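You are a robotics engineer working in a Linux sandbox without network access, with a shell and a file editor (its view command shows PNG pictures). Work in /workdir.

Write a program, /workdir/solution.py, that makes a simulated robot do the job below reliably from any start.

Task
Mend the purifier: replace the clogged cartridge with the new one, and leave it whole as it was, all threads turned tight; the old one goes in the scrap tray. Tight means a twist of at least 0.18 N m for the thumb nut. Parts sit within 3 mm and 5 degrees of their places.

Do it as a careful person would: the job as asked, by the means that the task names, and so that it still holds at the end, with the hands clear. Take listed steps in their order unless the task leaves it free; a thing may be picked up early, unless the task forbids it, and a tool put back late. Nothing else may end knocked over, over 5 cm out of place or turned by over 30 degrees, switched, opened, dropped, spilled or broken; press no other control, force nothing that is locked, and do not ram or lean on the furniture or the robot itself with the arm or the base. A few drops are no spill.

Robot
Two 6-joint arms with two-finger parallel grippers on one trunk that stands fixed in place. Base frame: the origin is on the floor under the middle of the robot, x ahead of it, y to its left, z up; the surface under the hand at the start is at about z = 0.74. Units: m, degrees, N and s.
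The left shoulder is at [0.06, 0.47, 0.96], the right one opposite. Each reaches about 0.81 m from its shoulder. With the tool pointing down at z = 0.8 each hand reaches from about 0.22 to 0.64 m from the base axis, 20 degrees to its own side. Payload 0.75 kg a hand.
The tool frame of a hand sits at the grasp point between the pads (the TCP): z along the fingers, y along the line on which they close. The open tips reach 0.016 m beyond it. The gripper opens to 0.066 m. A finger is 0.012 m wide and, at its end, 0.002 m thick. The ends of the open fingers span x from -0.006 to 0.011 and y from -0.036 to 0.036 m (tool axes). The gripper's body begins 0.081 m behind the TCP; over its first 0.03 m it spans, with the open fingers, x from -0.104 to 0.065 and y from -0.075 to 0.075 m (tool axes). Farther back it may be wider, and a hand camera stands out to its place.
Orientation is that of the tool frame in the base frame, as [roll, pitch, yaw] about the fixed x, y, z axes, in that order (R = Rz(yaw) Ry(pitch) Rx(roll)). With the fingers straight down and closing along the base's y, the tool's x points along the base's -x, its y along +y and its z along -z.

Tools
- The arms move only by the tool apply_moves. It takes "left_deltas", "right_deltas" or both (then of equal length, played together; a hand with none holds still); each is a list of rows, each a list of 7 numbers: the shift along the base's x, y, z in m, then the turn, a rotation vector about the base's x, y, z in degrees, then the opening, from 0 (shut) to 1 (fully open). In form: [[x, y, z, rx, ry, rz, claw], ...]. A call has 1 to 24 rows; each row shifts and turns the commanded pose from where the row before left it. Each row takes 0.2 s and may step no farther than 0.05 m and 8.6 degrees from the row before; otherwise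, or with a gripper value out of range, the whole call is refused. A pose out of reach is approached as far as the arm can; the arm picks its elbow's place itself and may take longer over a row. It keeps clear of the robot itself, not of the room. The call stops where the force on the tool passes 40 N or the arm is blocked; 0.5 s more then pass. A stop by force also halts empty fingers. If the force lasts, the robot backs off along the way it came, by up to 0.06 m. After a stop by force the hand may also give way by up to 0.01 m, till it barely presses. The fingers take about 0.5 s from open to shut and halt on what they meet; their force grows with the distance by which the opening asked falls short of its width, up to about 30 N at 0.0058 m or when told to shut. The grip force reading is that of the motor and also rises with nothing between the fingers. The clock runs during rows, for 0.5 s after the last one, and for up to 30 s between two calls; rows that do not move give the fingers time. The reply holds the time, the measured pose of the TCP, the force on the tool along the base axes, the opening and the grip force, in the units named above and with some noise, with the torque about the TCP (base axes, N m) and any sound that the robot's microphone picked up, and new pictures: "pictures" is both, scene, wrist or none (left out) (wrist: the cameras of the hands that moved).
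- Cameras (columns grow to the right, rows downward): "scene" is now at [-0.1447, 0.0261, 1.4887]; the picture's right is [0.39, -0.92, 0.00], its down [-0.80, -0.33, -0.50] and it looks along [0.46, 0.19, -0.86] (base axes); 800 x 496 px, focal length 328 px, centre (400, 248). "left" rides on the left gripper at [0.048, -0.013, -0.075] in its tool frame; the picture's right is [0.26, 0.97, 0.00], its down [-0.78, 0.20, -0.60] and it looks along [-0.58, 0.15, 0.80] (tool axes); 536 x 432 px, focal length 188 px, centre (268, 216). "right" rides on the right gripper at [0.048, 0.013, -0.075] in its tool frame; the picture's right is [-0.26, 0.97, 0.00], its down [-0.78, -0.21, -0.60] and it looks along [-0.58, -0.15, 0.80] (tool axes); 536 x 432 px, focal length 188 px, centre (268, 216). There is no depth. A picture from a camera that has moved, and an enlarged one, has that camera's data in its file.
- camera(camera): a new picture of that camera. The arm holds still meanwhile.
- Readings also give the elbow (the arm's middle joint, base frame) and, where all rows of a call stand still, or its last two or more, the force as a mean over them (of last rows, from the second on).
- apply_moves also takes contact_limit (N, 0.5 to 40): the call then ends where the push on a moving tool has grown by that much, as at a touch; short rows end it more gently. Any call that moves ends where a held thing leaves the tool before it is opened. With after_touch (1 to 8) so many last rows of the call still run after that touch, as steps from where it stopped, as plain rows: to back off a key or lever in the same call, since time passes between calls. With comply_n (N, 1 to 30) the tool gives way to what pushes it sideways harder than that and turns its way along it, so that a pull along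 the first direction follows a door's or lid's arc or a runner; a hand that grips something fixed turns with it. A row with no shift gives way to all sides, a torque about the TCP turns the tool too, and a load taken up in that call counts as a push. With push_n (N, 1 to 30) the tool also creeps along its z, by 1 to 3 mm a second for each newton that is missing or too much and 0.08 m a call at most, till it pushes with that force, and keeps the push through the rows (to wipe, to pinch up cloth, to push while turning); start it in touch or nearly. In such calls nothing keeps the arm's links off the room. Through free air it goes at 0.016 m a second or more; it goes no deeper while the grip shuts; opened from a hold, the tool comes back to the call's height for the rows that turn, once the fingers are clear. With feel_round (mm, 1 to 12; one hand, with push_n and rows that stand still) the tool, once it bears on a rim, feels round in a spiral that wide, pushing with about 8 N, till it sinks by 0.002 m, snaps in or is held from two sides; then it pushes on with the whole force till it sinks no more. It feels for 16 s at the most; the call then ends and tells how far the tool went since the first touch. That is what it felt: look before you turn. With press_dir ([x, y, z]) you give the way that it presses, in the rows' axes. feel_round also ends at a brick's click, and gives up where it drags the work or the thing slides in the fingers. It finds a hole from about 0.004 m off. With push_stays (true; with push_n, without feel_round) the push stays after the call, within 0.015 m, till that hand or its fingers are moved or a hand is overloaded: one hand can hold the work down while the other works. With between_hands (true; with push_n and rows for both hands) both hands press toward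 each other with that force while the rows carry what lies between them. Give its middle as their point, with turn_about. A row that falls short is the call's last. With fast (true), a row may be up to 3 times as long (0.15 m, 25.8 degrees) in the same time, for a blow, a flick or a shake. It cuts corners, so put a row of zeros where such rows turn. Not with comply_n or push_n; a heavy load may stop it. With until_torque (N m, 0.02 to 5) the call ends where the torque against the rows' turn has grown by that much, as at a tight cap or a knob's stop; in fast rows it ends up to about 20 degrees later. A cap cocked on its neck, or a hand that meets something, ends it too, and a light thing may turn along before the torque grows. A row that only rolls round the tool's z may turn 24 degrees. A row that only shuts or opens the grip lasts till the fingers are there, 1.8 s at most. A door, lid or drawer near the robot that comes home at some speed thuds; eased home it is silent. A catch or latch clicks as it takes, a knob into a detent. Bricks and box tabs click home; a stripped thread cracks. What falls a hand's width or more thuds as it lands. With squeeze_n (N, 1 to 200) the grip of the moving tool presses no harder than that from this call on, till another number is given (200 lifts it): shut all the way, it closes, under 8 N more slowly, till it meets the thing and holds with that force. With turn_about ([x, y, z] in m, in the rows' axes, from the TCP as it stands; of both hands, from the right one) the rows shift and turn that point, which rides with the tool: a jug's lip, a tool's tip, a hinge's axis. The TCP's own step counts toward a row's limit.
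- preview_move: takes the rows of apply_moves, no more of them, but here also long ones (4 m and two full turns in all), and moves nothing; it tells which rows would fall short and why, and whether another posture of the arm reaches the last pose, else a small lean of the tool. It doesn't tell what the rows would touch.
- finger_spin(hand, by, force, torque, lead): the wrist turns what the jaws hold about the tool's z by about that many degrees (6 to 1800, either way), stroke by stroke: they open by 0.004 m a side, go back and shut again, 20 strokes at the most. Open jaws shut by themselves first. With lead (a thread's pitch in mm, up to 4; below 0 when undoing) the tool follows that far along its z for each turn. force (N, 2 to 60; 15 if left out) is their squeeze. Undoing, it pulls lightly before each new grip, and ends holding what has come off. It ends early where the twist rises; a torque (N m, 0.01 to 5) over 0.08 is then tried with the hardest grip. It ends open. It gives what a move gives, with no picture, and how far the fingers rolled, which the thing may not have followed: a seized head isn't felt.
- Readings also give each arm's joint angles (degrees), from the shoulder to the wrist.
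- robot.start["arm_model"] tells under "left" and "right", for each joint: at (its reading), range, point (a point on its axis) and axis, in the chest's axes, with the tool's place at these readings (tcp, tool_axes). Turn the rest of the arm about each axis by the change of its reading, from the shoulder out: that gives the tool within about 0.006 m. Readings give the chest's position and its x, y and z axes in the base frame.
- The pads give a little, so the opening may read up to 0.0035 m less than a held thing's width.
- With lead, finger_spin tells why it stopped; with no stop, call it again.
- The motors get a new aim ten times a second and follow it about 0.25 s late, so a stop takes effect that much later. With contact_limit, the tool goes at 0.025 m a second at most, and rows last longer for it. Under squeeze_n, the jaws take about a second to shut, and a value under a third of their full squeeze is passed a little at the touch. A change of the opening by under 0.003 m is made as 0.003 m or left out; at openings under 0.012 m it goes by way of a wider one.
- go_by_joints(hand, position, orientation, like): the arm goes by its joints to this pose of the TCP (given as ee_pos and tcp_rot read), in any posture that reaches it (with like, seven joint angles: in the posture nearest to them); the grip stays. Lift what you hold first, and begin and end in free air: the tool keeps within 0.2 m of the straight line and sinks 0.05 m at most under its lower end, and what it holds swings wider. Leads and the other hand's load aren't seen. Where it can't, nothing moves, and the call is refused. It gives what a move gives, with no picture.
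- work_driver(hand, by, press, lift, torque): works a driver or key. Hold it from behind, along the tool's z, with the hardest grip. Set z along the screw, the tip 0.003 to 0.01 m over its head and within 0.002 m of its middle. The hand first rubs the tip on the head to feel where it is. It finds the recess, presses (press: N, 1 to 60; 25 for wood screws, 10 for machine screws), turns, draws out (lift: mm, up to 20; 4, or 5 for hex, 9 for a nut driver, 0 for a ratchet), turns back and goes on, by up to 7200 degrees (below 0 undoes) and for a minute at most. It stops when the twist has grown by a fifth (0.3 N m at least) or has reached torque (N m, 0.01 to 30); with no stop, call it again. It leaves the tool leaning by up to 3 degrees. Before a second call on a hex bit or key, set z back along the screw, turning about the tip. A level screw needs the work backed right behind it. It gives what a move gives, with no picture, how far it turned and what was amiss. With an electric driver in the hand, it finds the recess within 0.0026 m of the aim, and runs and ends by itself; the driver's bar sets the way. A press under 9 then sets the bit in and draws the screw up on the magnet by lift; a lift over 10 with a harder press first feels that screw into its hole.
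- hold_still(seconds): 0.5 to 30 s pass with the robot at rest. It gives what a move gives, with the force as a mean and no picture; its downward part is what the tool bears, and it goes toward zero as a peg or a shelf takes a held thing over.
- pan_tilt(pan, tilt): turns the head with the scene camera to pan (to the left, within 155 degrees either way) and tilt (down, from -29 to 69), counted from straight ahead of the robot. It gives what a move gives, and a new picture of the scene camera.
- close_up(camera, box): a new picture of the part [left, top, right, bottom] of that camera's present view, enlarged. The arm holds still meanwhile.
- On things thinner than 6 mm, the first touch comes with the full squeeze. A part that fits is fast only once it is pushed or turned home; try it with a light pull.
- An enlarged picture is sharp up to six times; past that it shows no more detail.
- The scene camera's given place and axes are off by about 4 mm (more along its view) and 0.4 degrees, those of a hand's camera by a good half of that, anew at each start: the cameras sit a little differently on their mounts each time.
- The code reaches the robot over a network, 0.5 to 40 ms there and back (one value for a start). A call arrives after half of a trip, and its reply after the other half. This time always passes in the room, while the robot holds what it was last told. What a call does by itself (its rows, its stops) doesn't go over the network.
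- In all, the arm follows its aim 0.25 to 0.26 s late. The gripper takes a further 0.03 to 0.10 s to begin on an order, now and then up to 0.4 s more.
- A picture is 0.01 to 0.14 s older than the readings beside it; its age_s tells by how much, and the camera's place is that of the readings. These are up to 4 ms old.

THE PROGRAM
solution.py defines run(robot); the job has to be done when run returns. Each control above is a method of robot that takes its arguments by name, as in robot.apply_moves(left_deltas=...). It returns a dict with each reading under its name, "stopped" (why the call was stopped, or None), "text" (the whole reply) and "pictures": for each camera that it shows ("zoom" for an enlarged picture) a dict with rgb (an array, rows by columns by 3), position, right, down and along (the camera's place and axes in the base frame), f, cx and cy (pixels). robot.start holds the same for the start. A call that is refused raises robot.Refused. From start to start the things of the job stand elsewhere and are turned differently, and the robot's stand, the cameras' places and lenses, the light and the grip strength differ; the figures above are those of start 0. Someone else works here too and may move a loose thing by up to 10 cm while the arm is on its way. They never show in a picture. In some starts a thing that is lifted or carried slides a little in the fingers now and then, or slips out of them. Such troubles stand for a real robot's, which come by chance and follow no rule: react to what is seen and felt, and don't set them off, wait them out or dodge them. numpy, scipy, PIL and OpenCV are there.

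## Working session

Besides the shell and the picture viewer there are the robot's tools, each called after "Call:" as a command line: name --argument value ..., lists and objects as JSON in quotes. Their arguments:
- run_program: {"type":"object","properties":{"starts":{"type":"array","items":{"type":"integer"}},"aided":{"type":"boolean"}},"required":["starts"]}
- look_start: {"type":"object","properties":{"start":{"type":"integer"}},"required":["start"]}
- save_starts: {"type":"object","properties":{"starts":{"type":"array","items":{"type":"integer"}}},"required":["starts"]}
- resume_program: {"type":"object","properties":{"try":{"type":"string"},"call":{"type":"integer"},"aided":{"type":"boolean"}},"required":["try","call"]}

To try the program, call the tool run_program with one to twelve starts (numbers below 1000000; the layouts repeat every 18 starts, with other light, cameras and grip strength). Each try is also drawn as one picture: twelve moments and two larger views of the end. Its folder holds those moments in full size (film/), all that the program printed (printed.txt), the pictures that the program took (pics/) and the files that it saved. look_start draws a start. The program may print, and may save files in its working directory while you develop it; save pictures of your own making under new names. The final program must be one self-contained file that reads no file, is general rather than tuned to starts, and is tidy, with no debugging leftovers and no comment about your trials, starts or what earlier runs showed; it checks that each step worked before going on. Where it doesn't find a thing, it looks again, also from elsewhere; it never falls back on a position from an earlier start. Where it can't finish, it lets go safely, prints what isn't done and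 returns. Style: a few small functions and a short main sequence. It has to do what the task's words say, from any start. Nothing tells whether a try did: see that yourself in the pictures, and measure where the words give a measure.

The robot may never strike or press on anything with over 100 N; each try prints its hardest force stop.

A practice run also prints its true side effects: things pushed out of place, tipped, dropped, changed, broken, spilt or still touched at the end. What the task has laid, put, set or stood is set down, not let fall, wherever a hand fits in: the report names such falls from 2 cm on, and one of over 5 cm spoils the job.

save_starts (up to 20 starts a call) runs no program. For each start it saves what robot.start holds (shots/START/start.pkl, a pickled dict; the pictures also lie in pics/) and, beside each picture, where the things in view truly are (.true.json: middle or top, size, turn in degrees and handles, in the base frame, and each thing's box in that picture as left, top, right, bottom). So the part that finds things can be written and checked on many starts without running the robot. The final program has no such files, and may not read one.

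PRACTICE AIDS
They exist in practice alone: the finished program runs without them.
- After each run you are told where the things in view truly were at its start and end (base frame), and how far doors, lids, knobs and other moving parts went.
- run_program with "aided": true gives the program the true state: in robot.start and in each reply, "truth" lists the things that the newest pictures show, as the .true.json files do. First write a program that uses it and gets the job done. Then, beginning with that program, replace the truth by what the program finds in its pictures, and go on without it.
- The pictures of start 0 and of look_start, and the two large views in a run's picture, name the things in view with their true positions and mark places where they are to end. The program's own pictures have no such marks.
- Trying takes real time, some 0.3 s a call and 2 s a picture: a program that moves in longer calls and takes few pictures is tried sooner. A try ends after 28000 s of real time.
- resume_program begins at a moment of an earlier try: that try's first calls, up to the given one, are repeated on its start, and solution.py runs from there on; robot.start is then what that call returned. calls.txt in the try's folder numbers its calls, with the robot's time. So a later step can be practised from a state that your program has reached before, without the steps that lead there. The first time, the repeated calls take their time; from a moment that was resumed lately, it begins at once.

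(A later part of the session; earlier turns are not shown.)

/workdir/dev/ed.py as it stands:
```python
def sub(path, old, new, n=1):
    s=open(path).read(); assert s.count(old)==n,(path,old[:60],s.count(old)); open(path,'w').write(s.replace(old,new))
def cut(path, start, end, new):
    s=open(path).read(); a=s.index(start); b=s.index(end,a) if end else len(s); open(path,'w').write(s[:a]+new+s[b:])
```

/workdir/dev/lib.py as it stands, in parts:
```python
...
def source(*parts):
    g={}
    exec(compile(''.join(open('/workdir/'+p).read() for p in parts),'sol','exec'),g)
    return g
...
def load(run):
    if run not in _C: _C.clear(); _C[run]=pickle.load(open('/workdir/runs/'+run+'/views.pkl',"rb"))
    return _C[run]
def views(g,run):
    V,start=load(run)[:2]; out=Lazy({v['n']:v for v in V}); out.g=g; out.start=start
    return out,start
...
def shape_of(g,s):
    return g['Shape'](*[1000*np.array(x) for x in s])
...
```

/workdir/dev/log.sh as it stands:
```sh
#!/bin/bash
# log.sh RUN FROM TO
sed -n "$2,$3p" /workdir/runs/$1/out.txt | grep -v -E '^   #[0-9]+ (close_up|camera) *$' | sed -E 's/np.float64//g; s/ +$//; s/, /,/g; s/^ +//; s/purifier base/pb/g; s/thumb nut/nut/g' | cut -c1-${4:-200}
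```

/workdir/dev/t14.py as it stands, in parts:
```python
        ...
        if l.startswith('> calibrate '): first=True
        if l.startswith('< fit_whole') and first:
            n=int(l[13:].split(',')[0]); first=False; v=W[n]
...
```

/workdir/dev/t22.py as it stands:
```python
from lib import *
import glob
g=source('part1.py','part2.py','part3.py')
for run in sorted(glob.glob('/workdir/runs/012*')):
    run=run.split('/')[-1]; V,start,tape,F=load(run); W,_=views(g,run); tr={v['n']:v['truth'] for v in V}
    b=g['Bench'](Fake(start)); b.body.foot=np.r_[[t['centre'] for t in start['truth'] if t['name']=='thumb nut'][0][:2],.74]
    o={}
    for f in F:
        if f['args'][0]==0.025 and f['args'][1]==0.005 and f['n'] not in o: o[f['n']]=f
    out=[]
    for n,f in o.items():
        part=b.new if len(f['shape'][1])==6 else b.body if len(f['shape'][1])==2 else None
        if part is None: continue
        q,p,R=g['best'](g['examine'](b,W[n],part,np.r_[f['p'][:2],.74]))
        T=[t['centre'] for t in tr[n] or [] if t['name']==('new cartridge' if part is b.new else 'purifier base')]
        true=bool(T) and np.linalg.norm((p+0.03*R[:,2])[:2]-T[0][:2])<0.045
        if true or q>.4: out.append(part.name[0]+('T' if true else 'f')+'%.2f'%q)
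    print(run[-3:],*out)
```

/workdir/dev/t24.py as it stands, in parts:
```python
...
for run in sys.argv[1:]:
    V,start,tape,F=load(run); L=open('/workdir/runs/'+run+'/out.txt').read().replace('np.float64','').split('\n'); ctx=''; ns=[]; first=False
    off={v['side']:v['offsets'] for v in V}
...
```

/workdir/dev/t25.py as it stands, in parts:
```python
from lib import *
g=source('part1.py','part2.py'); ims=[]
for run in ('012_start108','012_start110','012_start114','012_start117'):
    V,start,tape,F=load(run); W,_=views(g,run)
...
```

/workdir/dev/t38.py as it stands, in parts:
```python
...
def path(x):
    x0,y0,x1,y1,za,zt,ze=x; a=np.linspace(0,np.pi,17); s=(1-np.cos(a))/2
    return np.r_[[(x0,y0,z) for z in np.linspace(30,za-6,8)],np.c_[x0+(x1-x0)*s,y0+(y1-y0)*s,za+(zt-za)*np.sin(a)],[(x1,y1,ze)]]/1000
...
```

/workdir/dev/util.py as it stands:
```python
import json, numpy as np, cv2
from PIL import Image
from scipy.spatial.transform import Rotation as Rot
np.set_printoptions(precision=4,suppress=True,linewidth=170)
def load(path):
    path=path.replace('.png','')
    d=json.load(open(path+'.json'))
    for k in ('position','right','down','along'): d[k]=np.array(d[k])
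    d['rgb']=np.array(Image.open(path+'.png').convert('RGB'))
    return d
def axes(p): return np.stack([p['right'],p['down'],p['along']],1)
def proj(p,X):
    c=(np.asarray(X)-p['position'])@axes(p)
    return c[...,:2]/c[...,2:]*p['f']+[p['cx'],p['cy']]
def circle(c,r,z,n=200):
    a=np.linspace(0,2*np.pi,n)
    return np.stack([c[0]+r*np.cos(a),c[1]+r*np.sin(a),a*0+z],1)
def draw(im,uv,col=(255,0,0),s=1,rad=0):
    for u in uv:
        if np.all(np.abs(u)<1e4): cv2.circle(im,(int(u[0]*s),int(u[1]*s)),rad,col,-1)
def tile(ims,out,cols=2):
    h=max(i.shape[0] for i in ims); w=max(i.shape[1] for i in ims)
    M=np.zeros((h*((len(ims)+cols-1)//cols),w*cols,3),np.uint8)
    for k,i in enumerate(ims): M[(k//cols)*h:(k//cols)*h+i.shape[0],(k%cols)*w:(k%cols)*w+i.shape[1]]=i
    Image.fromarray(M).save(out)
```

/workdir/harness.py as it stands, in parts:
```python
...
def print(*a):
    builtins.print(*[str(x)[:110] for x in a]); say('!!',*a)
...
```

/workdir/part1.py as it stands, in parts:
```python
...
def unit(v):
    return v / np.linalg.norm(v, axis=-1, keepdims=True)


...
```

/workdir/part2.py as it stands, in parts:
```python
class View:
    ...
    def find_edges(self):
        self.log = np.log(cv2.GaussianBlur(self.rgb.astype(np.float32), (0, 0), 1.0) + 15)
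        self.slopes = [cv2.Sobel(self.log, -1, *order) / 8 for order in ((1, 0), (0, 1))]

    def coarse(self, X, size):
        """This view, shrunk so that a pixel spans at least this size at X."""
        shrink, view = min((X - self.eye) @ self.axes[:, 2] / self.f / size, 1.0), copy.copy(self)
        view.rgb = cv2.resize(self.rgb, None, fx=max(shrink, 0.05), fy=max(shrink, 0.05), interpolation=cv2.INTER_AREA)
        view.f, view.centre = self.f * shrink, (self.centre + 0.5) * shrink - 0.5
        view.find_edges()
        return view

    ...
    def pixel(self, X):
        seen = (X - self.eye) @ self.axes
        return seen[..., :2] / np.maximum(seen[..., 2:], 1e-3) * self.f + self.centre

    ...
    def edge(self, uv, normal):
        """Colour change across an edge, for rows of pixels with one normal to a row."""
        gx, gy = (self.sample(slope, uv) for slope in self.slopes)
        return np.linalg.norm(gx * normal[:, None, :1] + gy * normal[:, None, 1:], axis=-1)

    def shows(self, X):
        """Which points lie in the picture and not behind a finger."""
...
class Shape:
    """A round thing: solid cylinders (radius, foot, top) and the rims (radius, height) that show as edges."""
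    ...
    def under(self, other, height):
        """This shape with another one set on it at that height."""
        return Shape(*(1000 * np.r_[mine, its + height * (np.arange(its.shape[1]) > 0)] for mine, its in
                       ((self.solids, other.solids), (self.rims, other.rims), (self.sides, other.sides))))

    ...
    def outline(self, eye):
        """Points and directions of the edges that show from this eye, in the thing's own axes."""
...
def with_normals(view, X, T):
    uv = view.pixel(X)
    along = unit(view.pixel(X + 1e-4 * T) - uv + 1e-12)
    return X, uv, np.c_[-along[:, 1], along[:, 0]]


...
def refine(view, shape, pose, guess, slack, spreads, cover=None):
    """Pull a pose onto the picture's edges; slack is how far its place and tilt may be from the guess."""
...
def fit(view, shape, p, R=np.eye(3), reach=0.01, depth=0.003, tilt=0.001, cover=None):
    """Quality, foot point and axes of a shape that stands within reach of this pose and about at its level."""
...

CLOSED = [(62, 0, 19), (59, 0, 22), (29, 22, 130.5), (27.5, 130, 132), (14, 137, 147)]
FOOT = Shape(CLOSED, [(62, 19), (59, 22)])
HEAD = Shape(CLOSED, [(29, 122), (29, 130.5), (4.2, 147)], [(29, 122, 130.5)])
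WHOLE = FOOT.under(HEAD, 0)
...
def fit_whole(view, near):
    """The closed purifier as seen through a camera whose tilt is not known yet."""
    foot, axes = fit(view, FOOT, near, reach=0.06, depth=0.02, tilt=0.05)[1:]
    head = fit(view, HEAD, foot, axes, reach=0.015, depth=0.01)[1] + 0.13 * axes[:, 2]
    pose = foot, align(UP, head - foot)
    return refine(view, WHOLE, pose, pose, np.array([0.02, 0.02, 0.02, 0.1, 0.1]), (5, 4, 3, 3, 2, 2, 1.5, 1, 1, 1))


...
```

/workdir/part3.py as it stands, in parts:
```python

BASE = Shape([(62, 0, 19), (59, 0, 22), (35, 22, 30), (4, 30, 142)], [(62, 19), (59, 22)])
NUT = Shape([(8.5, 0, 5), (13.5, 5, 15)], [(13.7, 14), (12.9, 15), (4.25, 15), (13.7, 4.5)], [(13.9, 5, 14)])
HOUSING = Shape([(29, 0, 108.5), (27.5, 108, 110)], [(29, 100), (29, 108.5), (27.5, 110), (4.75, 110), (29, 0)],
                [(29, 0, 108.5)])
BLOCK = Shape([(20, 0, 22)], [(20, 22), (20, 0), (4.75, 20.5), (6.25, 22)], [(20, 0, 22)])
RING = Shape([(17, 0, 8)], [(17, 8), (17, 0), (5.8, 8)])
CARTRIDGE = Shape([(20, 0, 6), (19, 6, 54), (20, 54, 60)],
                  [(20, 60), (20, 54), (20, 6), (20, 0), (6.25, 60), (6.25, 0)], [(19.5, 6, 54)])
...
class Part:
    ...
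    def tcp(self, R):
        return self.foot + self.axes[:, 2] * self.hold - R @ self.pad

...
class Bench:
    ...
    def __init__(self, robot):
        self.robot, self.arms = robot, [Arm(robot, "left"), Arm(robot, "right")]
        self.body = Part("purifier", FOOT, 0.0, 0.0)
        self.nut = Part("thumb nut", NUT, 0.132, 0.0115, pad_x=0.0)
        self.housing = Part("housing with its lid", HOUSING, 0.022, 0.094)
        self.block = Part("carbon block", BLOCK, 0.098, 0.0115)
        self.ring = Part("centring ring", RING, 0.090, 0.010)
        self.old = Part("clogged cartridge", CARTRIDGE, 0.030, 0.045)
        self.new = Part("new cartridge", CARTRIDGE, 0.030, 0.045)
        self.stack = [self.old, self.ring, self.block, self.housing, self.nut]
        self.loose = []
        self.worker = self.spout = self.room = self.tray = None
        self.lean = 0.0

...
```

View /workdir/pics/a.png

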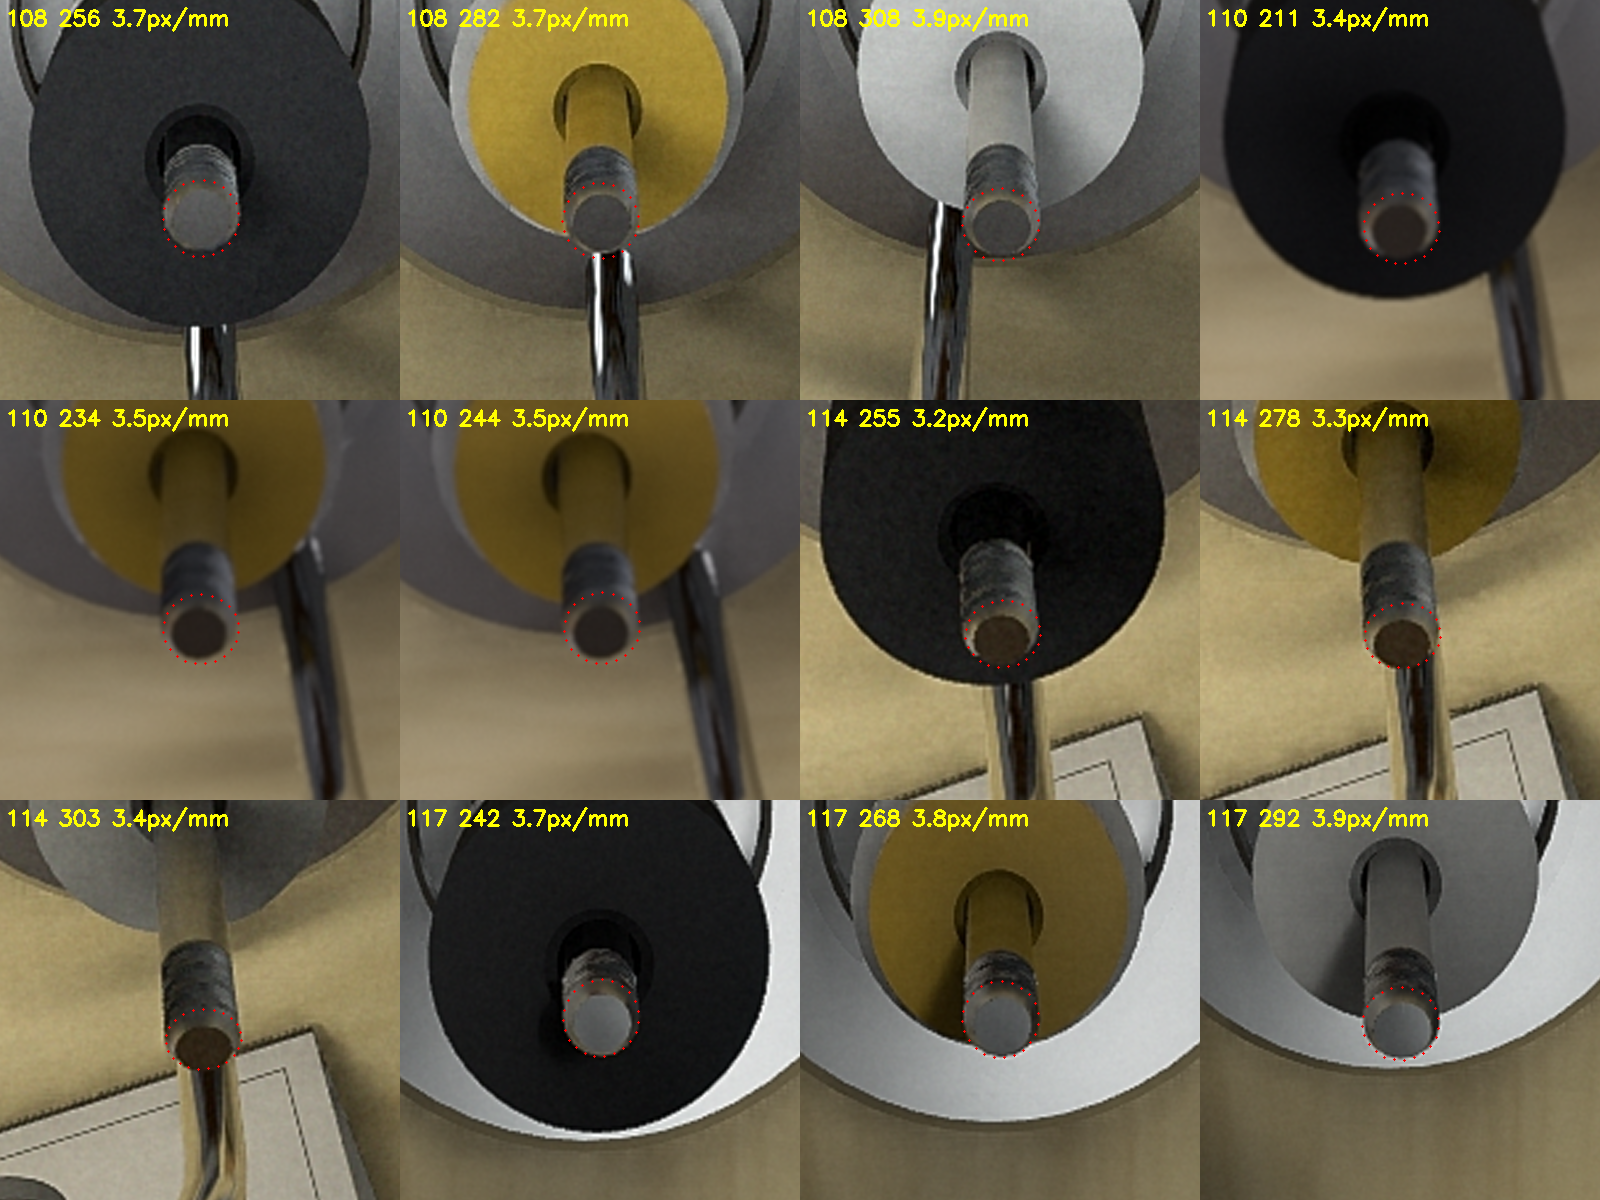

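```bash
cd /workdir && cat > dev/t26.py <<'E'
from lib import *
g=source('part1.py','part2.py','part3.py'); globals().update({k:v for k,v in g.items() if k[0]!='_'})
TIP=Shape([(4,0,141),(3,141,142)],[(3,142),(4,141)],[(3.9,130,141)])
A=[]
for run in sys.argv[1:]:
    V,start,tape,F=load(run); W,_=views(g,run)
    fs=[f for f in F if f['shape'][0][0][0]==0.062 and len(f['shape'][0])in(4,7,8,9) and not f['cover'] and f['args'][0]in(0.025,0.008) and f['args'][1]==0.002]
    o=[]
    for f in fs[:7]:
        w=W[f['n']]; S=shape_of(g,f['shape']); B=Shape(S.solids*1000,BASE.rims*1000)
        qb,pb,Rb=fit(w,B,f['p'],reach=0.01,depth=0.002,tilt=0.0001)
        qt,pt,Rt=fit(w,TIP,pb,reach=0.003,depth=0.0001,tilt=0.0001)
        cover=(CARTRIDGE,w.tcp+w.tool@[0.003,0,0.055],np.eye(3))
        qc,pc,Rc=fit(w,B,f['p'],reach=0.01,depth=0.002,tilt=0.0001,cover=cover)
        e=lambda p:(((p-pt)*[1,1,0])@w.tool*1000)[:2]
        o.append(f"z{(w.tcp[2]-.74)*1000:.0f}q{qt:.2f}b{e(pb).round(1).tolist()}c{e(pc).round(1).tolist()}dz{(pb[2]-.74)*1000:.1f}".replace(' ','')); A.append(np.r_[e(pb),e(pc)])
    print(run[-3:],*o)
print(np.mean(A,0),np.std(A,0))
E
python dev/t26.py 012_start{108,109,110,111,113,114,115,117,118}
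```

```text
108 z214q0.55b[-3.3,1.0]c[-3.3,1.0]dz-0.0 z205q0.66b[-0.6,-0.1]c[-0.6,-0.1]dz-0.5 z178q0.48b[1.0,0.5]c[1.0,0.5]dz-0.1 z168q0.50b[0.2,0.8]c[0.1,0.8]dz-0.3 z167q0.48b[-4.3,1.2]c[-4.3,1.2]dz-0.4 z166q0.65b[0.2,-0.3]c[0.2,-0.3]dz-0.3
109 z221q0.63b[-0.0,-0.1]c[-0.1,-0.1]dz-1.6 z205q0.47b[-1.7,0.3]c[-1.7,0.3]dz-1.5 z180q0.59b[-0.7,0.0]c[-0.7,0.0]dz-1.2 z174q0.65b[0.5,-0.3]c[0.4,-0.3]dz-1.1 z168q0.54b[-0.2,0.0]c[-0.2,0.0]dz-1.1 z166q0.66b[0.1,-0.2]c[0.1,-0.2]dz-0.9
110 z211q0.53b[0.2,0.7]c[0.2,0.7]dz-1.0 z201q0.53b[-0.0,0.3]c[-0.0,0.2]dz-0.8 z207q0.55b[-0.1,0.2]c[-0.1,0.2]dz-0.9 z176q0.59b[0.4,0.5]c[0.4,0.5]dz-0.8 z166q0.54b[-5.2,-0.5]c[-5.2,-0.5]dz-0.7 z168q0.55b[0.1,0.5]c[0.0,0.5]dz-0.7 z164q0.44b[0.3,1.0]c[0.3,1.0]dz-0.4
111 z216q0.67b[0.2,0.3]c[0.1,0.3]dz-1.0 z202q0.69b[0.3,0.1]c[0.3,0.1]dz-1.1 z179q0.44b[1.3,0.7]c[1.3,0.7]dz-1.0 z169q0.61b[0.4,0.3]c[0.4,0.3]dz-1.3
113 z224q0.45b[-0.1,-0.1]c[-0.1,-0.1]dz0.3 z202q0.48b[0.3,-0.3]c[0.3,-0.3]dz0.4 z176q0.31b[-3.1,0.9]c[-3.1,0.9]dz0.8 z167q0.50b[0.5,0.8]c[0.4,0.8]dz0.4 z166q0.50b[0.5,0.0]c[0.5,0.0]dz0.7 z168q0.54b[-0.1,-0.1]c[-0.1,-0.1]dz0.6
114 z213q0.49b[-1.1,1.3]c[-1.2,1.3]dz-1.8 z198q0.69b[1.0,0.3]c[1.0,0.3]dz-2.0 z176q0.75b[1.4,0.5]c[1.4,0.5]dz-1.6 z164q0.63b[-5.4,-1.3]c[-5.4,-1.3]dz-1.8 z166q0.72b[1.2,0.6]c[1.1,0.6]dz-1.9 z168q0.53b[2.3,-0.2]c[2.3,-0.2]dz-1.9
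115 z215q0.61b[0.2,-0.2]c[0.2,-0.2]dz-2.7 z200q0.49b[-1.8,0.4]c[-1.8,0.4]dz-2.8 z179q0.63b[0.6,-0.3]c[0.5,-0.3]dz-2.7 z163q0.58b[-0.2,-0.1]c[-0.2,-0.1]dz-2.4 z165q0.53b[-0.2,0.0]c[-0.2,0.0]dz-2.3 z165q0.62b[0.3,-0.2]c[0.3,-0.2]dz-2.2
117 z213q0.52b[-2.9,-0.4]c[-3.0,-0.4]dz-1.7 z203q0.58b[-0.1,0.1]c[-0.1,0.1]dz-1.4 z176q0.64b[0.0,0.0]c[0.0,0.1]dz-1.5 z164q0.59b[0.2,0.1]c[0.3,0.0]dz-1.6 z164q0.58b[0.1,-0.0]c[0.1,-0.0]dz-1.2 z168q0.55b[0.5,0.1]c[0.5,0.1]dz-1.5
118 z216q0.74b[0.2,-0.2]c[0.2,-0.2]dz-1.8 z201q0.47b[0.1,0.4]c[0.1,0.4]dz-1.8 z212q0.54b[0.3,1.0]c[0.3,1.0]dz-1.9 z206q0.46b[-5.4,0.3]c[-5.4,0.3]dz-2.0 z177q0.67b[0.5,-0.1]c[0.5,-0.0]dz-1.3 z166q0.55b[0.3,0.1]c[0.3,0.1]dz-1.3 z166q0.57b[0.1,-0.0]c[0.1,0.0]dz-1.5
[-0.3762  0.188  -0.4     0.1891] [1.6483 0.4752 1.6539 0.4756]
```

```bash
cd /workdir && cat > dev/t27.py <<'E'
from lib import *
g=source('part1.py','part2.py','part3.py'); globals().update({k:v for k,v in g.items() if k[0]!='_'})
ims=[]
for run in ('012_start109','012_start108','012_start117'):
    V,start,tape,F=load(run); W,_=views(g,run); ns=[]
    for l in open('/workdir/runs/'+run+'/out.txt'):
        if l.startswith('< fit_whole'):
            n=int(l[13:].split(',')[0])
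            if n not in ns: ns.append(n)
    T=[t for t in start['truth'] if t['name']=='thumb nut'][0]['centre']
    for n in ns[:2]:
        w=W[n]; q,p,R=fit_whole(w,np.r_[T[:2],.74]); d=unit((w.eye-p)*[1,1,0]); X=p+d*0.06+[0,0,.012]; uv=w.pixel(X); s=w.f/((X-w.eye)@w.axes[:,2])*0.022
        M=np.array([[250/s,0,250-250/s*uv[0]],[0,250/s,250-250/s*uv[1]]]); im=cv2.warpAffine(w.rgb,M,(500,500),flags=cv2.INTER_CUBIC)
        im=np.clip(im*(200/np.percentile(im,98)),0,255).astype(np.uint8)
        a=np.linspace(0,6.283,160)
        for (r,z),c in (((62,0),(0,255,0)),((62,19),(255,0,0)),((59,22),(255,0,255))):
            for u in w.pixel(p+np.c_[r*np.cos(a),r*np.sin(a),0*a+z]/1000@R.T): cv2.circle(im,tuple((M@np.r_[u,1]).astype(int).tolist()),1,c,-1)
        ob=np.degrees(np.arctan2(np.linalg.norm((w.eye-X)[:2]),(w.eye-X)[2]))
        cv2.putText(im,f"{run[-3:]} {n} {ob:.0f}deg q{q:.2f}",(5,25),0,0.7,(255,255,0),2); ims.append(im)
tile(ims,'pics/a.png',3)
E
python dev/t27.py
```

```text
(no output)
```

View /workdir/pics/a.png

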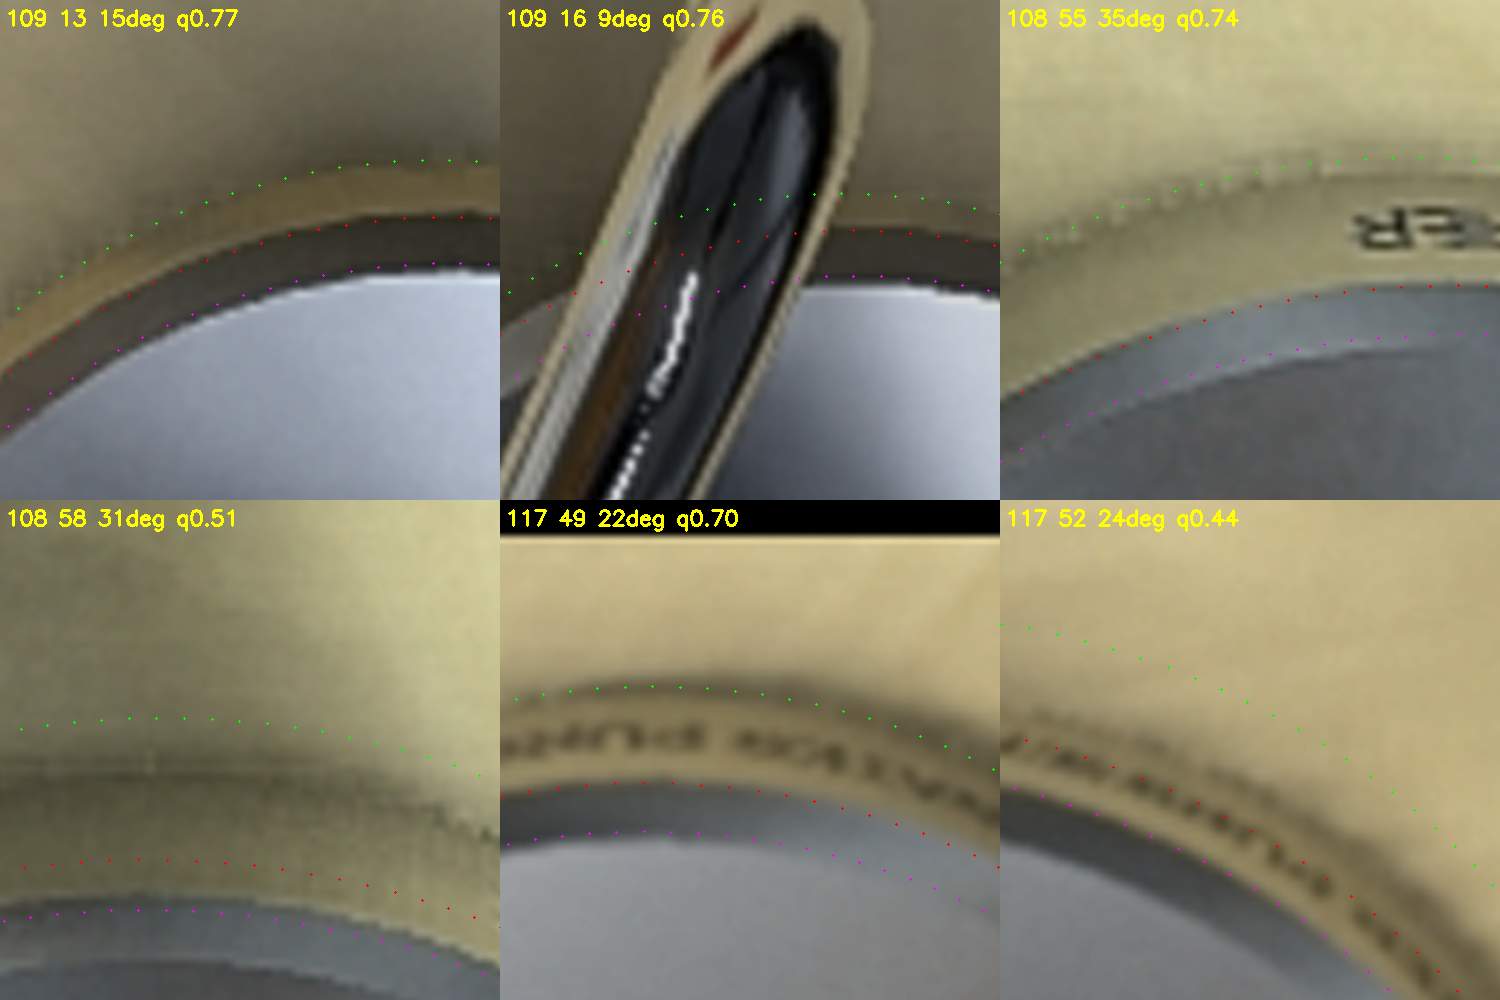

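```bash
cd /workdir && cat > dev/t28.py <<'E'
from lib import *
g=source('part1.py','part2.py','part3.py'); globals().update({k:v for k,v in g.items() if k[0]!='_'})
cands=[(19,59),(18.5,58.5),(18,58),(17.5,57.5),(17,58),(18,59),(19,58),(17,57)]
Q=[]
for run in sys.argv[1:]:
    V,start,tape,F=load(run); W,_=views(g,run); ns={}
    for l in open('/workdir/runs/'+run+'/out.txt'):
        if l.startswith('< fit_whole'):
            l=l.replace('np.float64','').replace('np.float32','').replace('array','np.array'); n,q,p,a=eval(l[12:])
            if q>.62: ns[n]=p,a
    T=[t for t in start['truth'] if t['name']=='thumb nut'][0]['centre']
    for n in list(ns)[:8:2]:
        w=W[n]; q,p,R=fit_whole(w,np.r_[T[:2],.74])
        if q<.62: continue
        row=[]
        for z,r in cands:
            S=Shape(CLOSED,[(62,z),(r,22)]); sl=np.array([0.02,0.02,0.02,0.1,0.1])
            q1,p1,R1=refine(w,S.under(HEAD,0),(p,R),(p,R),sl,(2,1.5,1,1,1,.7))
            q2,p2,R2=refine(w,S,(p1,R1),(p1,R1),np.array([0.02,0.02,0.02,1e-5,1e-5]),(2,1.5,1,1,1,.7))
            q3,p3,R3=refine(w,HEAD,(p1,R1),(p1,R1),np.array([0.02,0.02,0.02,1e-5,1e-5]),(2,1.5,1,1,1,.7))
            row.append([q1,q2,(p2-p)[2]*1000,(p3-p)[2]*1000,(R1[:,2]-R[:,2])@w.tool[:,0]*1000])
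        Q.append(row)
for c,m,s in zip(cands,np.mean(Q,0),np.std(Q,0)): print(c,m.round(3),s.round(2)[2:])
E
python dev/t28.py 012_start{108,109,110,111,113,114,115,117,118}
```

```text
(19, 59) [ 0.638  0.583 -0.77   0.534  0.085] [0.75 0.47 0.37]
(18.5, 58.5) [0.743 0.738 0.528 0.452 1.692] [0.4  0.54 1.92]
(18, 58) [0.734 0.755 1.907 0.4   2.759] [0.9  0.66 3.45]
(17.5, 57.5) [0.599 0.581 3.67  0.306 3.317] [1.76 0.85 4.74]
(17, 58) [0.714 0.724 1.804 0.348 3.149] [1.4  0.68 3.34]
(18, 59) [ 0.671  0.643 -1.201  0.486  1.26 ] [0.65 0.45 1.39]
(19, 58) [0.716 0.712 1.503 0.515 0.437] [0.66 0.49 1.31]
(17, 57) [0.546 0.477 4.634 0.175 4.729] [2.39 1.03 4.56]
```

```bash
cd /workdir && python - <<'E'
import sys; sys.path.insert(0,'dev')
from ed import *
sub('part2.py','CLOSED = [(62, 0, 19), (59, 0, 22),','CLOSED = [(62, 0, 18.3), (58.3, 0, 22),')
sub('part2.py','FOOT = Shape(CLOSED, [(62, 19), (59, 22)])','FOOT = Shape(CLOSED, [(62, 18.3), (58.3, 22)])')
sub('part3.py','BASE = Shape([(62, 0, 19), (59, 0, 22), (35, 22, 30), (4, 30, 142)], [(62, 19), (59, 22)])','BASE = Shape(CLOSED[:2] + [(35, 22, 30), (4, 30, 142)], 1000 * FOOT.rims)')
E
cat > dev/t29.py <<'E'
# per-rim edge profile: mean edge strength against radial offset, at the fitted pose
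from lib import *
g=source('part1.py','part2.py','part3.py'); globals().update({k:v for k,v in g.items() if k[0]!='_'})
shapes=dict(NUT=NUT,HOUSING=HOUSING,BLOCK=BLOCK,RING=RING,CARTRIDGE=CARTRIDGE)
D=np.arange(-2.5,2.51,0.1); acc={}
def profile(name,w,S,p,R):
    for i,(r,z) in enumerate(S.rims):
        one=Shape(S.solids*1000,[(r*1000,z*1000)]); P,T=one.outline((w.eye-p)@R)
        if len(P)<8: continue
        X=P@R.T+p; keep=w.shows(X)
        if keep.sum()<8: continue
        P,T,X=P[keep],T[keep]@R.T,X[keep]; _,uv,nr=with_normals(w,X,T); rad=unit(P*[1,1,0])@R.T
        s=w.edge(w.pixel(X[:,None]+rad[:,None]*D[:,None]/1000),nr); acc.setdefault((name,round(r*1000,2),round(z*1000,1)),[]).append((s/(s+.04)).mean(0))
for run in sys.argv[1:]:
    V,start,tape,F=load(run); W,_=views(g,run); cnt={}
    for f in F:
        for name,S in shapes.items():
            if f['shape'][1].shape==S.rims.shape and np.allclose(f['shape'][1],S.rims,atol=.0012) and f['out'][0]>.5 and f['args'][0]<.009 and cnt.get(name,0)<9:
                cnt[name]=cnt.get(name,0)+1; w=W[f['n']]; q,p,R=fit(w,S,*f['out'][1:],.002,*f['args'][1:]); profile(name,w.coarse(p,.0002),S,p,R); acc.setdefault((name,'q',0),[]).append(q)
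    T=[t for t in start['truth'] if t['name']=='thumb nut'][0]['centre']
    ns=sorted({int(l[13:].split(',')[0]) for l in open('/workdir/runs/'+run+'/out.txt') if l.startswith('< fit_whole')})
    for n in ns[-4:]:
        w=W[n]; q,p,R=fit_whole(w,np.r_[T[:2],.74]); acc.setdefault(('WHOLE','q',0),[]).append(q)
        if q>.6: profile('WHOLE',w,WHOLE,p,R)
for k,v in sorted(acc.items(),key=lambda kv:kv[0][0]):
    if k[1]=='q': print(k,np.mean(v).round(3),np.min(v).round(2),len(v)); continue
    m=np.mean(v,0); pk=[i for i in range(1,len(m)-1) if m[i]>m[i-1] and m[i]>=m[i+1]]
    print(k,len(v),'at0 %.2f'%m[25],' '.join('%+.2f:%.2f'%(D[i]+.05*(m[i-1]-m[i+1])/(m[i-1]-2*m[i]+m[i+1]),m[i]) for i in pk),'floor %.2f'%m.min())
E
python dev/t29.py 012_start{108,109,110,111,113,114,115,117,118}
```

```text
('BLOCK', np.float64(20.0), np.float64(22.0)) 49 at0 0.83 -2.10:0.29 -1.55:0.28 +0.04:0.83 +1.42:0.28 +2.04:0.28 floor 0.27
('BLOCK', np.float64(20.0), np.float64(0.0)) 49 at0 0.92 -2.30:0.29 -1.76:0.29 -1.33:0.29 -0.96:0.29 +0.01:0.92 +1.17:0.30 floor 0.27
('BLOCK', np.float64(6.25), np.float64(22.0)) 49 at0 0.56 -1.66:0.49 -1.10:0.50 +0.22:0.62 +1.07:0.29 +1.81:0.29 +2.30:0.29 floor 0.28
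('BLOCK', 'q', 0) 0.805 0.68 49
('CARTRIDGE', np.float64(20.0), np.float64(60.0)) 72 at0 0.78 -2.19:0.15 -0.06:0.78 floor 0.14
('CARTRIDGE', np.float64(20.0), np.float64(54.0)) 72 at0 0.78 -1.11:0.38 +0.01:0.78 +1.93:0.38 +2.09:0.39 floor 0.19
('CARTRIDGE', np.float64(20.0), np.float64(6.0)) 72 at0 0.70 -2.19:0.54 -0.68:0.63 +0.04:0.70 floor 0.30
('CARTRIDGE', np.float64(20.0), np.float64(0.0)) 72 at0 0.67 -0.13:0.68 floor 0.30
('CARTRIDGE', np.float64(6.25), np.float64(60.0)) 70 at0 0.64 -1.71:0.64 +0.18:0.68 floor 0.13
('CARTRIDGE', 'q', 0) 0.693 0.52 72
('CARTRIDGE', np.float64(6.25), np.float64(0.0)) 1 at0 0.84 -1.95:0.84 -1.39:0.84 -1.04:0.84 -0.85:0.84 -0.53:0.84 -0.23:0.84 floor 0.83
('HOUSING', np.float64(29.0), np.float64(100.0)) 50 at0 0.74 +0.05:0.74 +1.95:0.27 floor 0.26
('HOUSING', np.float64(29.0), np.float64(108.5)) 50 at0 0.88 -0.03:0.88 floor 0.25
('HOUSING', np.float64(27.5), np.float64(110.0)) 50 at0 0.73 +0.08:0.74 +1.22:0.66 floor 0.24
('HOUSING', np.float64(4.75), np.float64(110.0)) 50 at0 0.80 +0.06:0.80 floor 0.24
('HOUSING', np.float64(29.0), np.float64(0.0)) 50 at0 0.67 +0.01:0.67 floor 0.27
('HOUSING', 'q', 0) 0.736 0.61 50
('NUT', np.float64(13.7), np.float64(14.0)) 80 at0 0.67 -0.01:0.67 +1.62:0.33 floor 0.25
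('NUT', np.float64(12.9), np.float64(15.0)) 80 at0 0.71 -2.20:0.23 -2.02:0.23 +0.03:0.71 floor 0.23
('NUT', np.float64(4.25), np.float64(15.0)) 80 at0 0.80 -1.81:0.49 -0.02:0.80 +1.15:0.25 floor 0.24
('NUT', np.float64(13.7), np.float64(4.5)) 80 at0 0.65 -1.82:0.42 +0.03:0.65 +2.30:0.34 floor 0.34
('NUT', 'q', 0) 0.591 0.51 80
('RING', np.float64(17.0), np.float64(8.0)) 56 at0 0.83 -0.01:0.83 +1.43:0.34 floor 0.21
('RING', np.float64(17.0), np.float64(0.0)) 56 at0 0.83 -1.10:0.38 +0.01:0.83 +1.58:0.25 +1.77:0.25 floor 0.24
('RING', np.float64(5.8), np.float64(8.0)) 56 at0 0.69 -1.18:0.64 +0.04:0.69 +1.39:0.22 +1.93:0.22 +2.39:0.23 floor 0.21
('RING', 'q', 0) 0.819 0.38 56
('WHOLE', 'q', 0) 0.823 0.75 36
('WHOLE', np.float64(62.0), np.float64(18.3)) 36 at0 0.71 +0.04:0.71 floor 0.37
('WHOLE', np.float64(58.3), np.float64(22.0)) 36 at0 0.81 -0.03:0.81 floor 0.21
('WHOLE', np.float64(29.0), np.float64(122.0)) 36 at0 0.77 +0.20:0.77 floor 0.42
('WHOLE', np.float64(29.0), np.float64(130.5)) 36 at0 0.86 -0.02:0.86 floor 0.34
('WHOLE', np.float64(4.2), np.float64(147.0)) 36 at0 0.86 -0.28:0.87 floor 0.16
```

```bash
cd /workdir && for r in 108 109 110 111 113 114 115 117 118; do echo $r $(grep -A0 -E '^> pick|^< take|^!!' runs/012_start$r/out.txt | sed -E 's/^> pick  (left|right) (...).*/\2/; s/^< take \(\[([^]]*)\].*/\1|/; s/, /,/g; s/^!! Mishap: (.{25}).*/!!\1|/' | tr '\n' ' '); done; n=$(grep -n 'missed' runs/012_start118/out.txt | head -1 | cut -d: -f1); bash dev/log.sh 012_start118 $((n-11)) $((n+18)) 130; python dev/t22.py | cut -c1-200
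```

```text
108 !!the purifier does not sho| -- hou -- 3.5,0.0,104.2| -- car -- 2.6,-0.0,21.4| -- cen -- 2.9,-0.0,19.4| -- clo -- 3.8,0.1,54.4| -- 4.2,-1.7,54.4| -- new -- 1.6,0.0,55.1| -- cen -- 5.5,-0.0,20.4| -- car -- 1.9,-0.0,21.0| -- hou -- 4.0,-0.0,104.6| -- thu -- 0.8,-0.1,21.6|
109 new -- 47.7,0.0,9.1| -- 4.3,-0.2,54.3| -- 2.8,-0.1,54.6| -- hou -- 4.1,0.1,103.0| -- car -- 3.2,0.0,21.0| -- cen -- 2.8,-0.0,19.0| -- clo -- 3.3,-0.1,54.5| -- 3.3,-0.2,54.7| -- new -- 4.0,0.2,54.8| -- cen -- 1.5,0.0,18.7| -- car -- 3.7,-0.0,21.7| -- hou -- 2.5,-0.5,103.8| -- thu -- 1.7,-0.0,21.0|
110 new -- 3.1,0.0,54.8| -- 3.6,-0.7,55.4| -- hou -- 12.7,-0.0,101.2| -- car -- 2.9,-0.1,22.4| -- cen -- !!the fingers missed the ce| -- cen -- 3.7,0.0,20.0| -- clo -- 9.4,-0.3,55.8| -- new -- 6.3,-0.1,53.8| -- cen -- 3.9,-0.0,19.6| -- car -- 3.5,0.0,21.2| -- hou -- 12.7,-0.3,103.1| -- thu -- -1.4,-0.0,19.9|
111 hou -- 2.8,0.2,106.2| -- car -- 3.5,0.0,21.4| -- cen -- 3.1,0.0,22.1| -- clo -- 3.2,0.0,55.8| -- !!the right hand does not s| -- 2.3,-0.1,54.4| -- new -- 2.2,0.1,53.5| -- cen -- 3.4,-0.0,20.5| -- !!the centring ring slipped| -- !!the centring ring is nowh| -- !!the centring ring is nowh| -- !!the centring ring is nowh| -- !!the centring ring is nowh| !! Not done: put the centring ring on; put the carbon block on; put the housing with its lid on; start the thumb nut on its thread; turn the thumb nut tight
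113 new -- !!the new cartridge is not | -- hou -- 3.1,0.0,103.3| -- car -- 3.4,-0.0,20.6| -- cen -- 2.0,-0.0,19.4| -- clo -- 0.4,0.1,54.1| -- 3.9,0.0,54.2| -- new -- 2.9,0.2,54.1| -- cen -- 3.1,0.0,19.0| -- car -- 2.0,-0.0,21.0| -- hou -- 4.3,0.1,103.1| -- thu -- -0.0,0.0,21.5|
114 !!the purifier does not sho| -- new -- 46.9,0.0,6.7| -- 4.2,-0.0,54.7| -- hou -- 24.8,-0.4,102.4| -- car -- 4.9,0.0,20.6| -- cen -- 6.5,-0.1,20.0| -- clo -- 15.3,-0.3,53.9| -- new -- 8.0,-0.2,52.8| -- cen -- 4.3,-0.0,19.6| -- car -- 2.0,0.0,20.8| -- hou -- 20.1,0.4,101.6| -- thu -- 3.4,-0.0,23.2|
115 hou -- 2.7,0.0,104.2| -- car -- 4.4,0.0,21.6| -- cen -- 4.5,-0.0,20.5| -- clo -- 3.6,0.0,56.2| -- 4.4,0.1,53.6| -- new -- 3.6,-0.1,54.5| -- cen -- 2.0,-0.0,19.4| -- car -- 4.2,0.1,21.2| -- hou -- 1.4,0.1,102.4| -- thu -- -0.3,0.0,21.6|
117 new -- 1.7,0.0,54.3| -- 4.4,-0.2,53.8| -- hou -- 2.3,0.0,102.0| -- car -- 3.0,0.0,20.1| -- cen -- 3.7,-0.0,20.1| -- clo -- 4.5,0.0,54.2| -- new -- 3.5,-0.0,55.5| -- cen -- 3.9,0.0,20.4| -- car -- 1.8,-0.0,21.0| -- hou -- 3.5,-0.0,102.3| -- !!the housing with its lid | -- hou -- 2.1,0.5,103.4| -- thu -- -0.9,-0.0,20.8|
118 new -- !!the new cartridge is not | -- new -- !!the new cartridge is not | -- hou -- 14.0,0.3,103.2| -- car -- 4.2,0.0,20.9| -- cen -- !!the fingers missed the ce| -- cen -- !!the fingers missed the ce| -- cen -- 4.5,0.0,20.5| -- clo -- 13.1,-0.0,55.7| -- 3.9,-0.9,54.8| -- new -- 6.4,-0.1,55.1| -- cen -- 5.0,0.1,18.5| -- car -- 7.5,0.1,21.8| -- hou -- 13.6,-0.3,103.8| -- thu -- -0.2,-0.0,20.9|
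#226 t=286.3 l p=[254.7,294.6,184.6] F=[1.2,-1.3,-2.7] Mz=0.03 j4=133.5 j7=52.7 w=0.0498
#227 t=289.1 l p=[470.9,132.3,201.3] F=[-4.7,4.2,-1.0] Mz=0.0 j4=63.5 j7=2.1 w=0.0498
fit@228 q=0.63 moved=[0.1,0.4,-0.8] at=[479.4,130.0,-1.1] axis=[-1.2,0.4,1000.0]
#229 t=290.8 l p=[478.2,131.8,140.0] F=[-0.7,0.1,1.8] Mz=-0.01 j4=68.5 j7=1.6 w=0.0498
fit@230 q=0.63 moved=[0.2,-0.5,0.4] at=[479.5,129.6,-0.7] axis=[-1.2,0.4,1000.0]
#231 t=292.2 l p=[478.9,130.2,123.9] F=[-0.4,-0.5,1.4] Mz=-0.01 j4=69.8 j7=1.4 w=0.0498
#232 t=293.6 l p=[479.9,129.0,107.4] F=[0.8,-1.3,1.7] Mz=0.05 j4=70.7 j7=1.4 w=0.0498
> take  left centring ring
#233 t=294.5 l p=[480.4,128.9,107.0] F=[-0.2,-1.3,5.9] Mz=-0.01 j4=70.8 j7=1.4 w=0.0376
!! Mishap: the fingers missed the centring ring
> back_off  left
#234 t=295.8 l p=[480.7,128.7,107.0] F=[2.1,-1.9,-0.1] Mz=0.03 j4=70.9 j7=1.4 w=0.0498
#235 t=297.9 l p=[481.9,129.3,156.6] F=[0.3,-0.9,-2.1] Mz=0.0 j4=66.6 j7=1.1 w=0.0498
> back_off  right
> pick  left centring ring
#236 t=298.6 l p=[482.0,129.2,157.0] F=[0.5,-1.2,-2.6] Mz=0.02 j4=66.5 j7=1.1 w=0.0498
#237 t=300.1 l p=[473.6,136.1,211.9] F=[-0.1,0.3,-2.2] Mz=0.02 j4=64.0 j7=1.2 w=0.0498
fit@238 q=0.66 moved=[0.3,0.2,-0.7] at=[479.6,129.8,-1.4] axis=[-0.4,2.0,1000.0]
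#239 t=302.0 l p=[476.9,133.5,140.3] F=[0.1,-0.5,1.6] Mz=0.0 j4=69.8 j7=1.5 w=0.0498
fit@240 q=0.65 moved=[0.2,-0.5,0.8] at=[479.8,129.5,-0.6] axis=[-0.5,2.1,1000.0]
#241 t=303.5 l p=[482.4,129.0,127.7] F=[-3.0,3.1,0.3] Mz=0.0 j4=68.7 j7=1.6 w=0.0498
#242 t=305.0 l p=[480.5,128.2,108.2] F=[0.7,-0.5,1.6] Mz=0.03 j4=70.2 j7=1.5 w=0.0498
> take  left centring ring
#243 t=306.4 l p=[480.4,128.2,107.8] F=[-2.1,1.5,5.3] Mz=0.01 j4=70.2 j7=1.5 w=0.0369
!! Mishap: the fingers missed the centring ring
> back_off  left
108 pT0.79 pT0.79 pT0.32 pT0.82 pT0.78 pT0.79 pT0.84 nf0.51 nT0.76
109 pT0.88 nT0.73
110 pT0.85 nT0.72
111 pT0.85 pT0.62 pf0.47 pT0.83 pT0.87 nT0.70
112 pT0.82 pT0.80 pf0.41 pT0.73 pT0.82 pT0.35 pT0.80 pf0.45 pf0.47 pT0.82 pT0.79 pf0.40 pT0.70 pT0.83 pT0.34 pf0.41 pT0.80 pf0.45 pf0.41 pf0.47 pT0.82 pT0.80 pT0.71 pT0.82 pT0.34 pT0.80 pf0.45 pf0.46 
113 pT0.81 nT0.50 nT0.57 nf0.41 nf0.41 nT0.71
114 pT0.68 pT0.44 pT0.80 pT0.62 pT0.89 nT0.81
115 pT0.75 nT0.63
116 pT0.85 pT0.83 pf0.52 pf0.42 pT0.81 pT0.81 pT0.62 pT0.64 pT0.27 pT0.86 pT0.83 pT0.81 pf0.41 pT0.79 pT0.80 pT0.53 pf0.65 pT0.29 pT0.84 pT0.83 pT0.82 pf0.42 pT0.78 pT0.82 pT0.44 pT0.66 pT0.86 pT0.81 
117 pT0.76 pT0.50 pT0.17 pT0.79 pT0.84 nT0.60 nT0.67
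118 pT0.76 pT0.80 pT0.43 nf0.49 nT0.31 nf0.45 nT0.77 pT0.84
119 pT0.87 pT0.41 pT0.81 pT0.79 nT0.72 pT0.84 pT0.85 pT0.89 pT0.85
```

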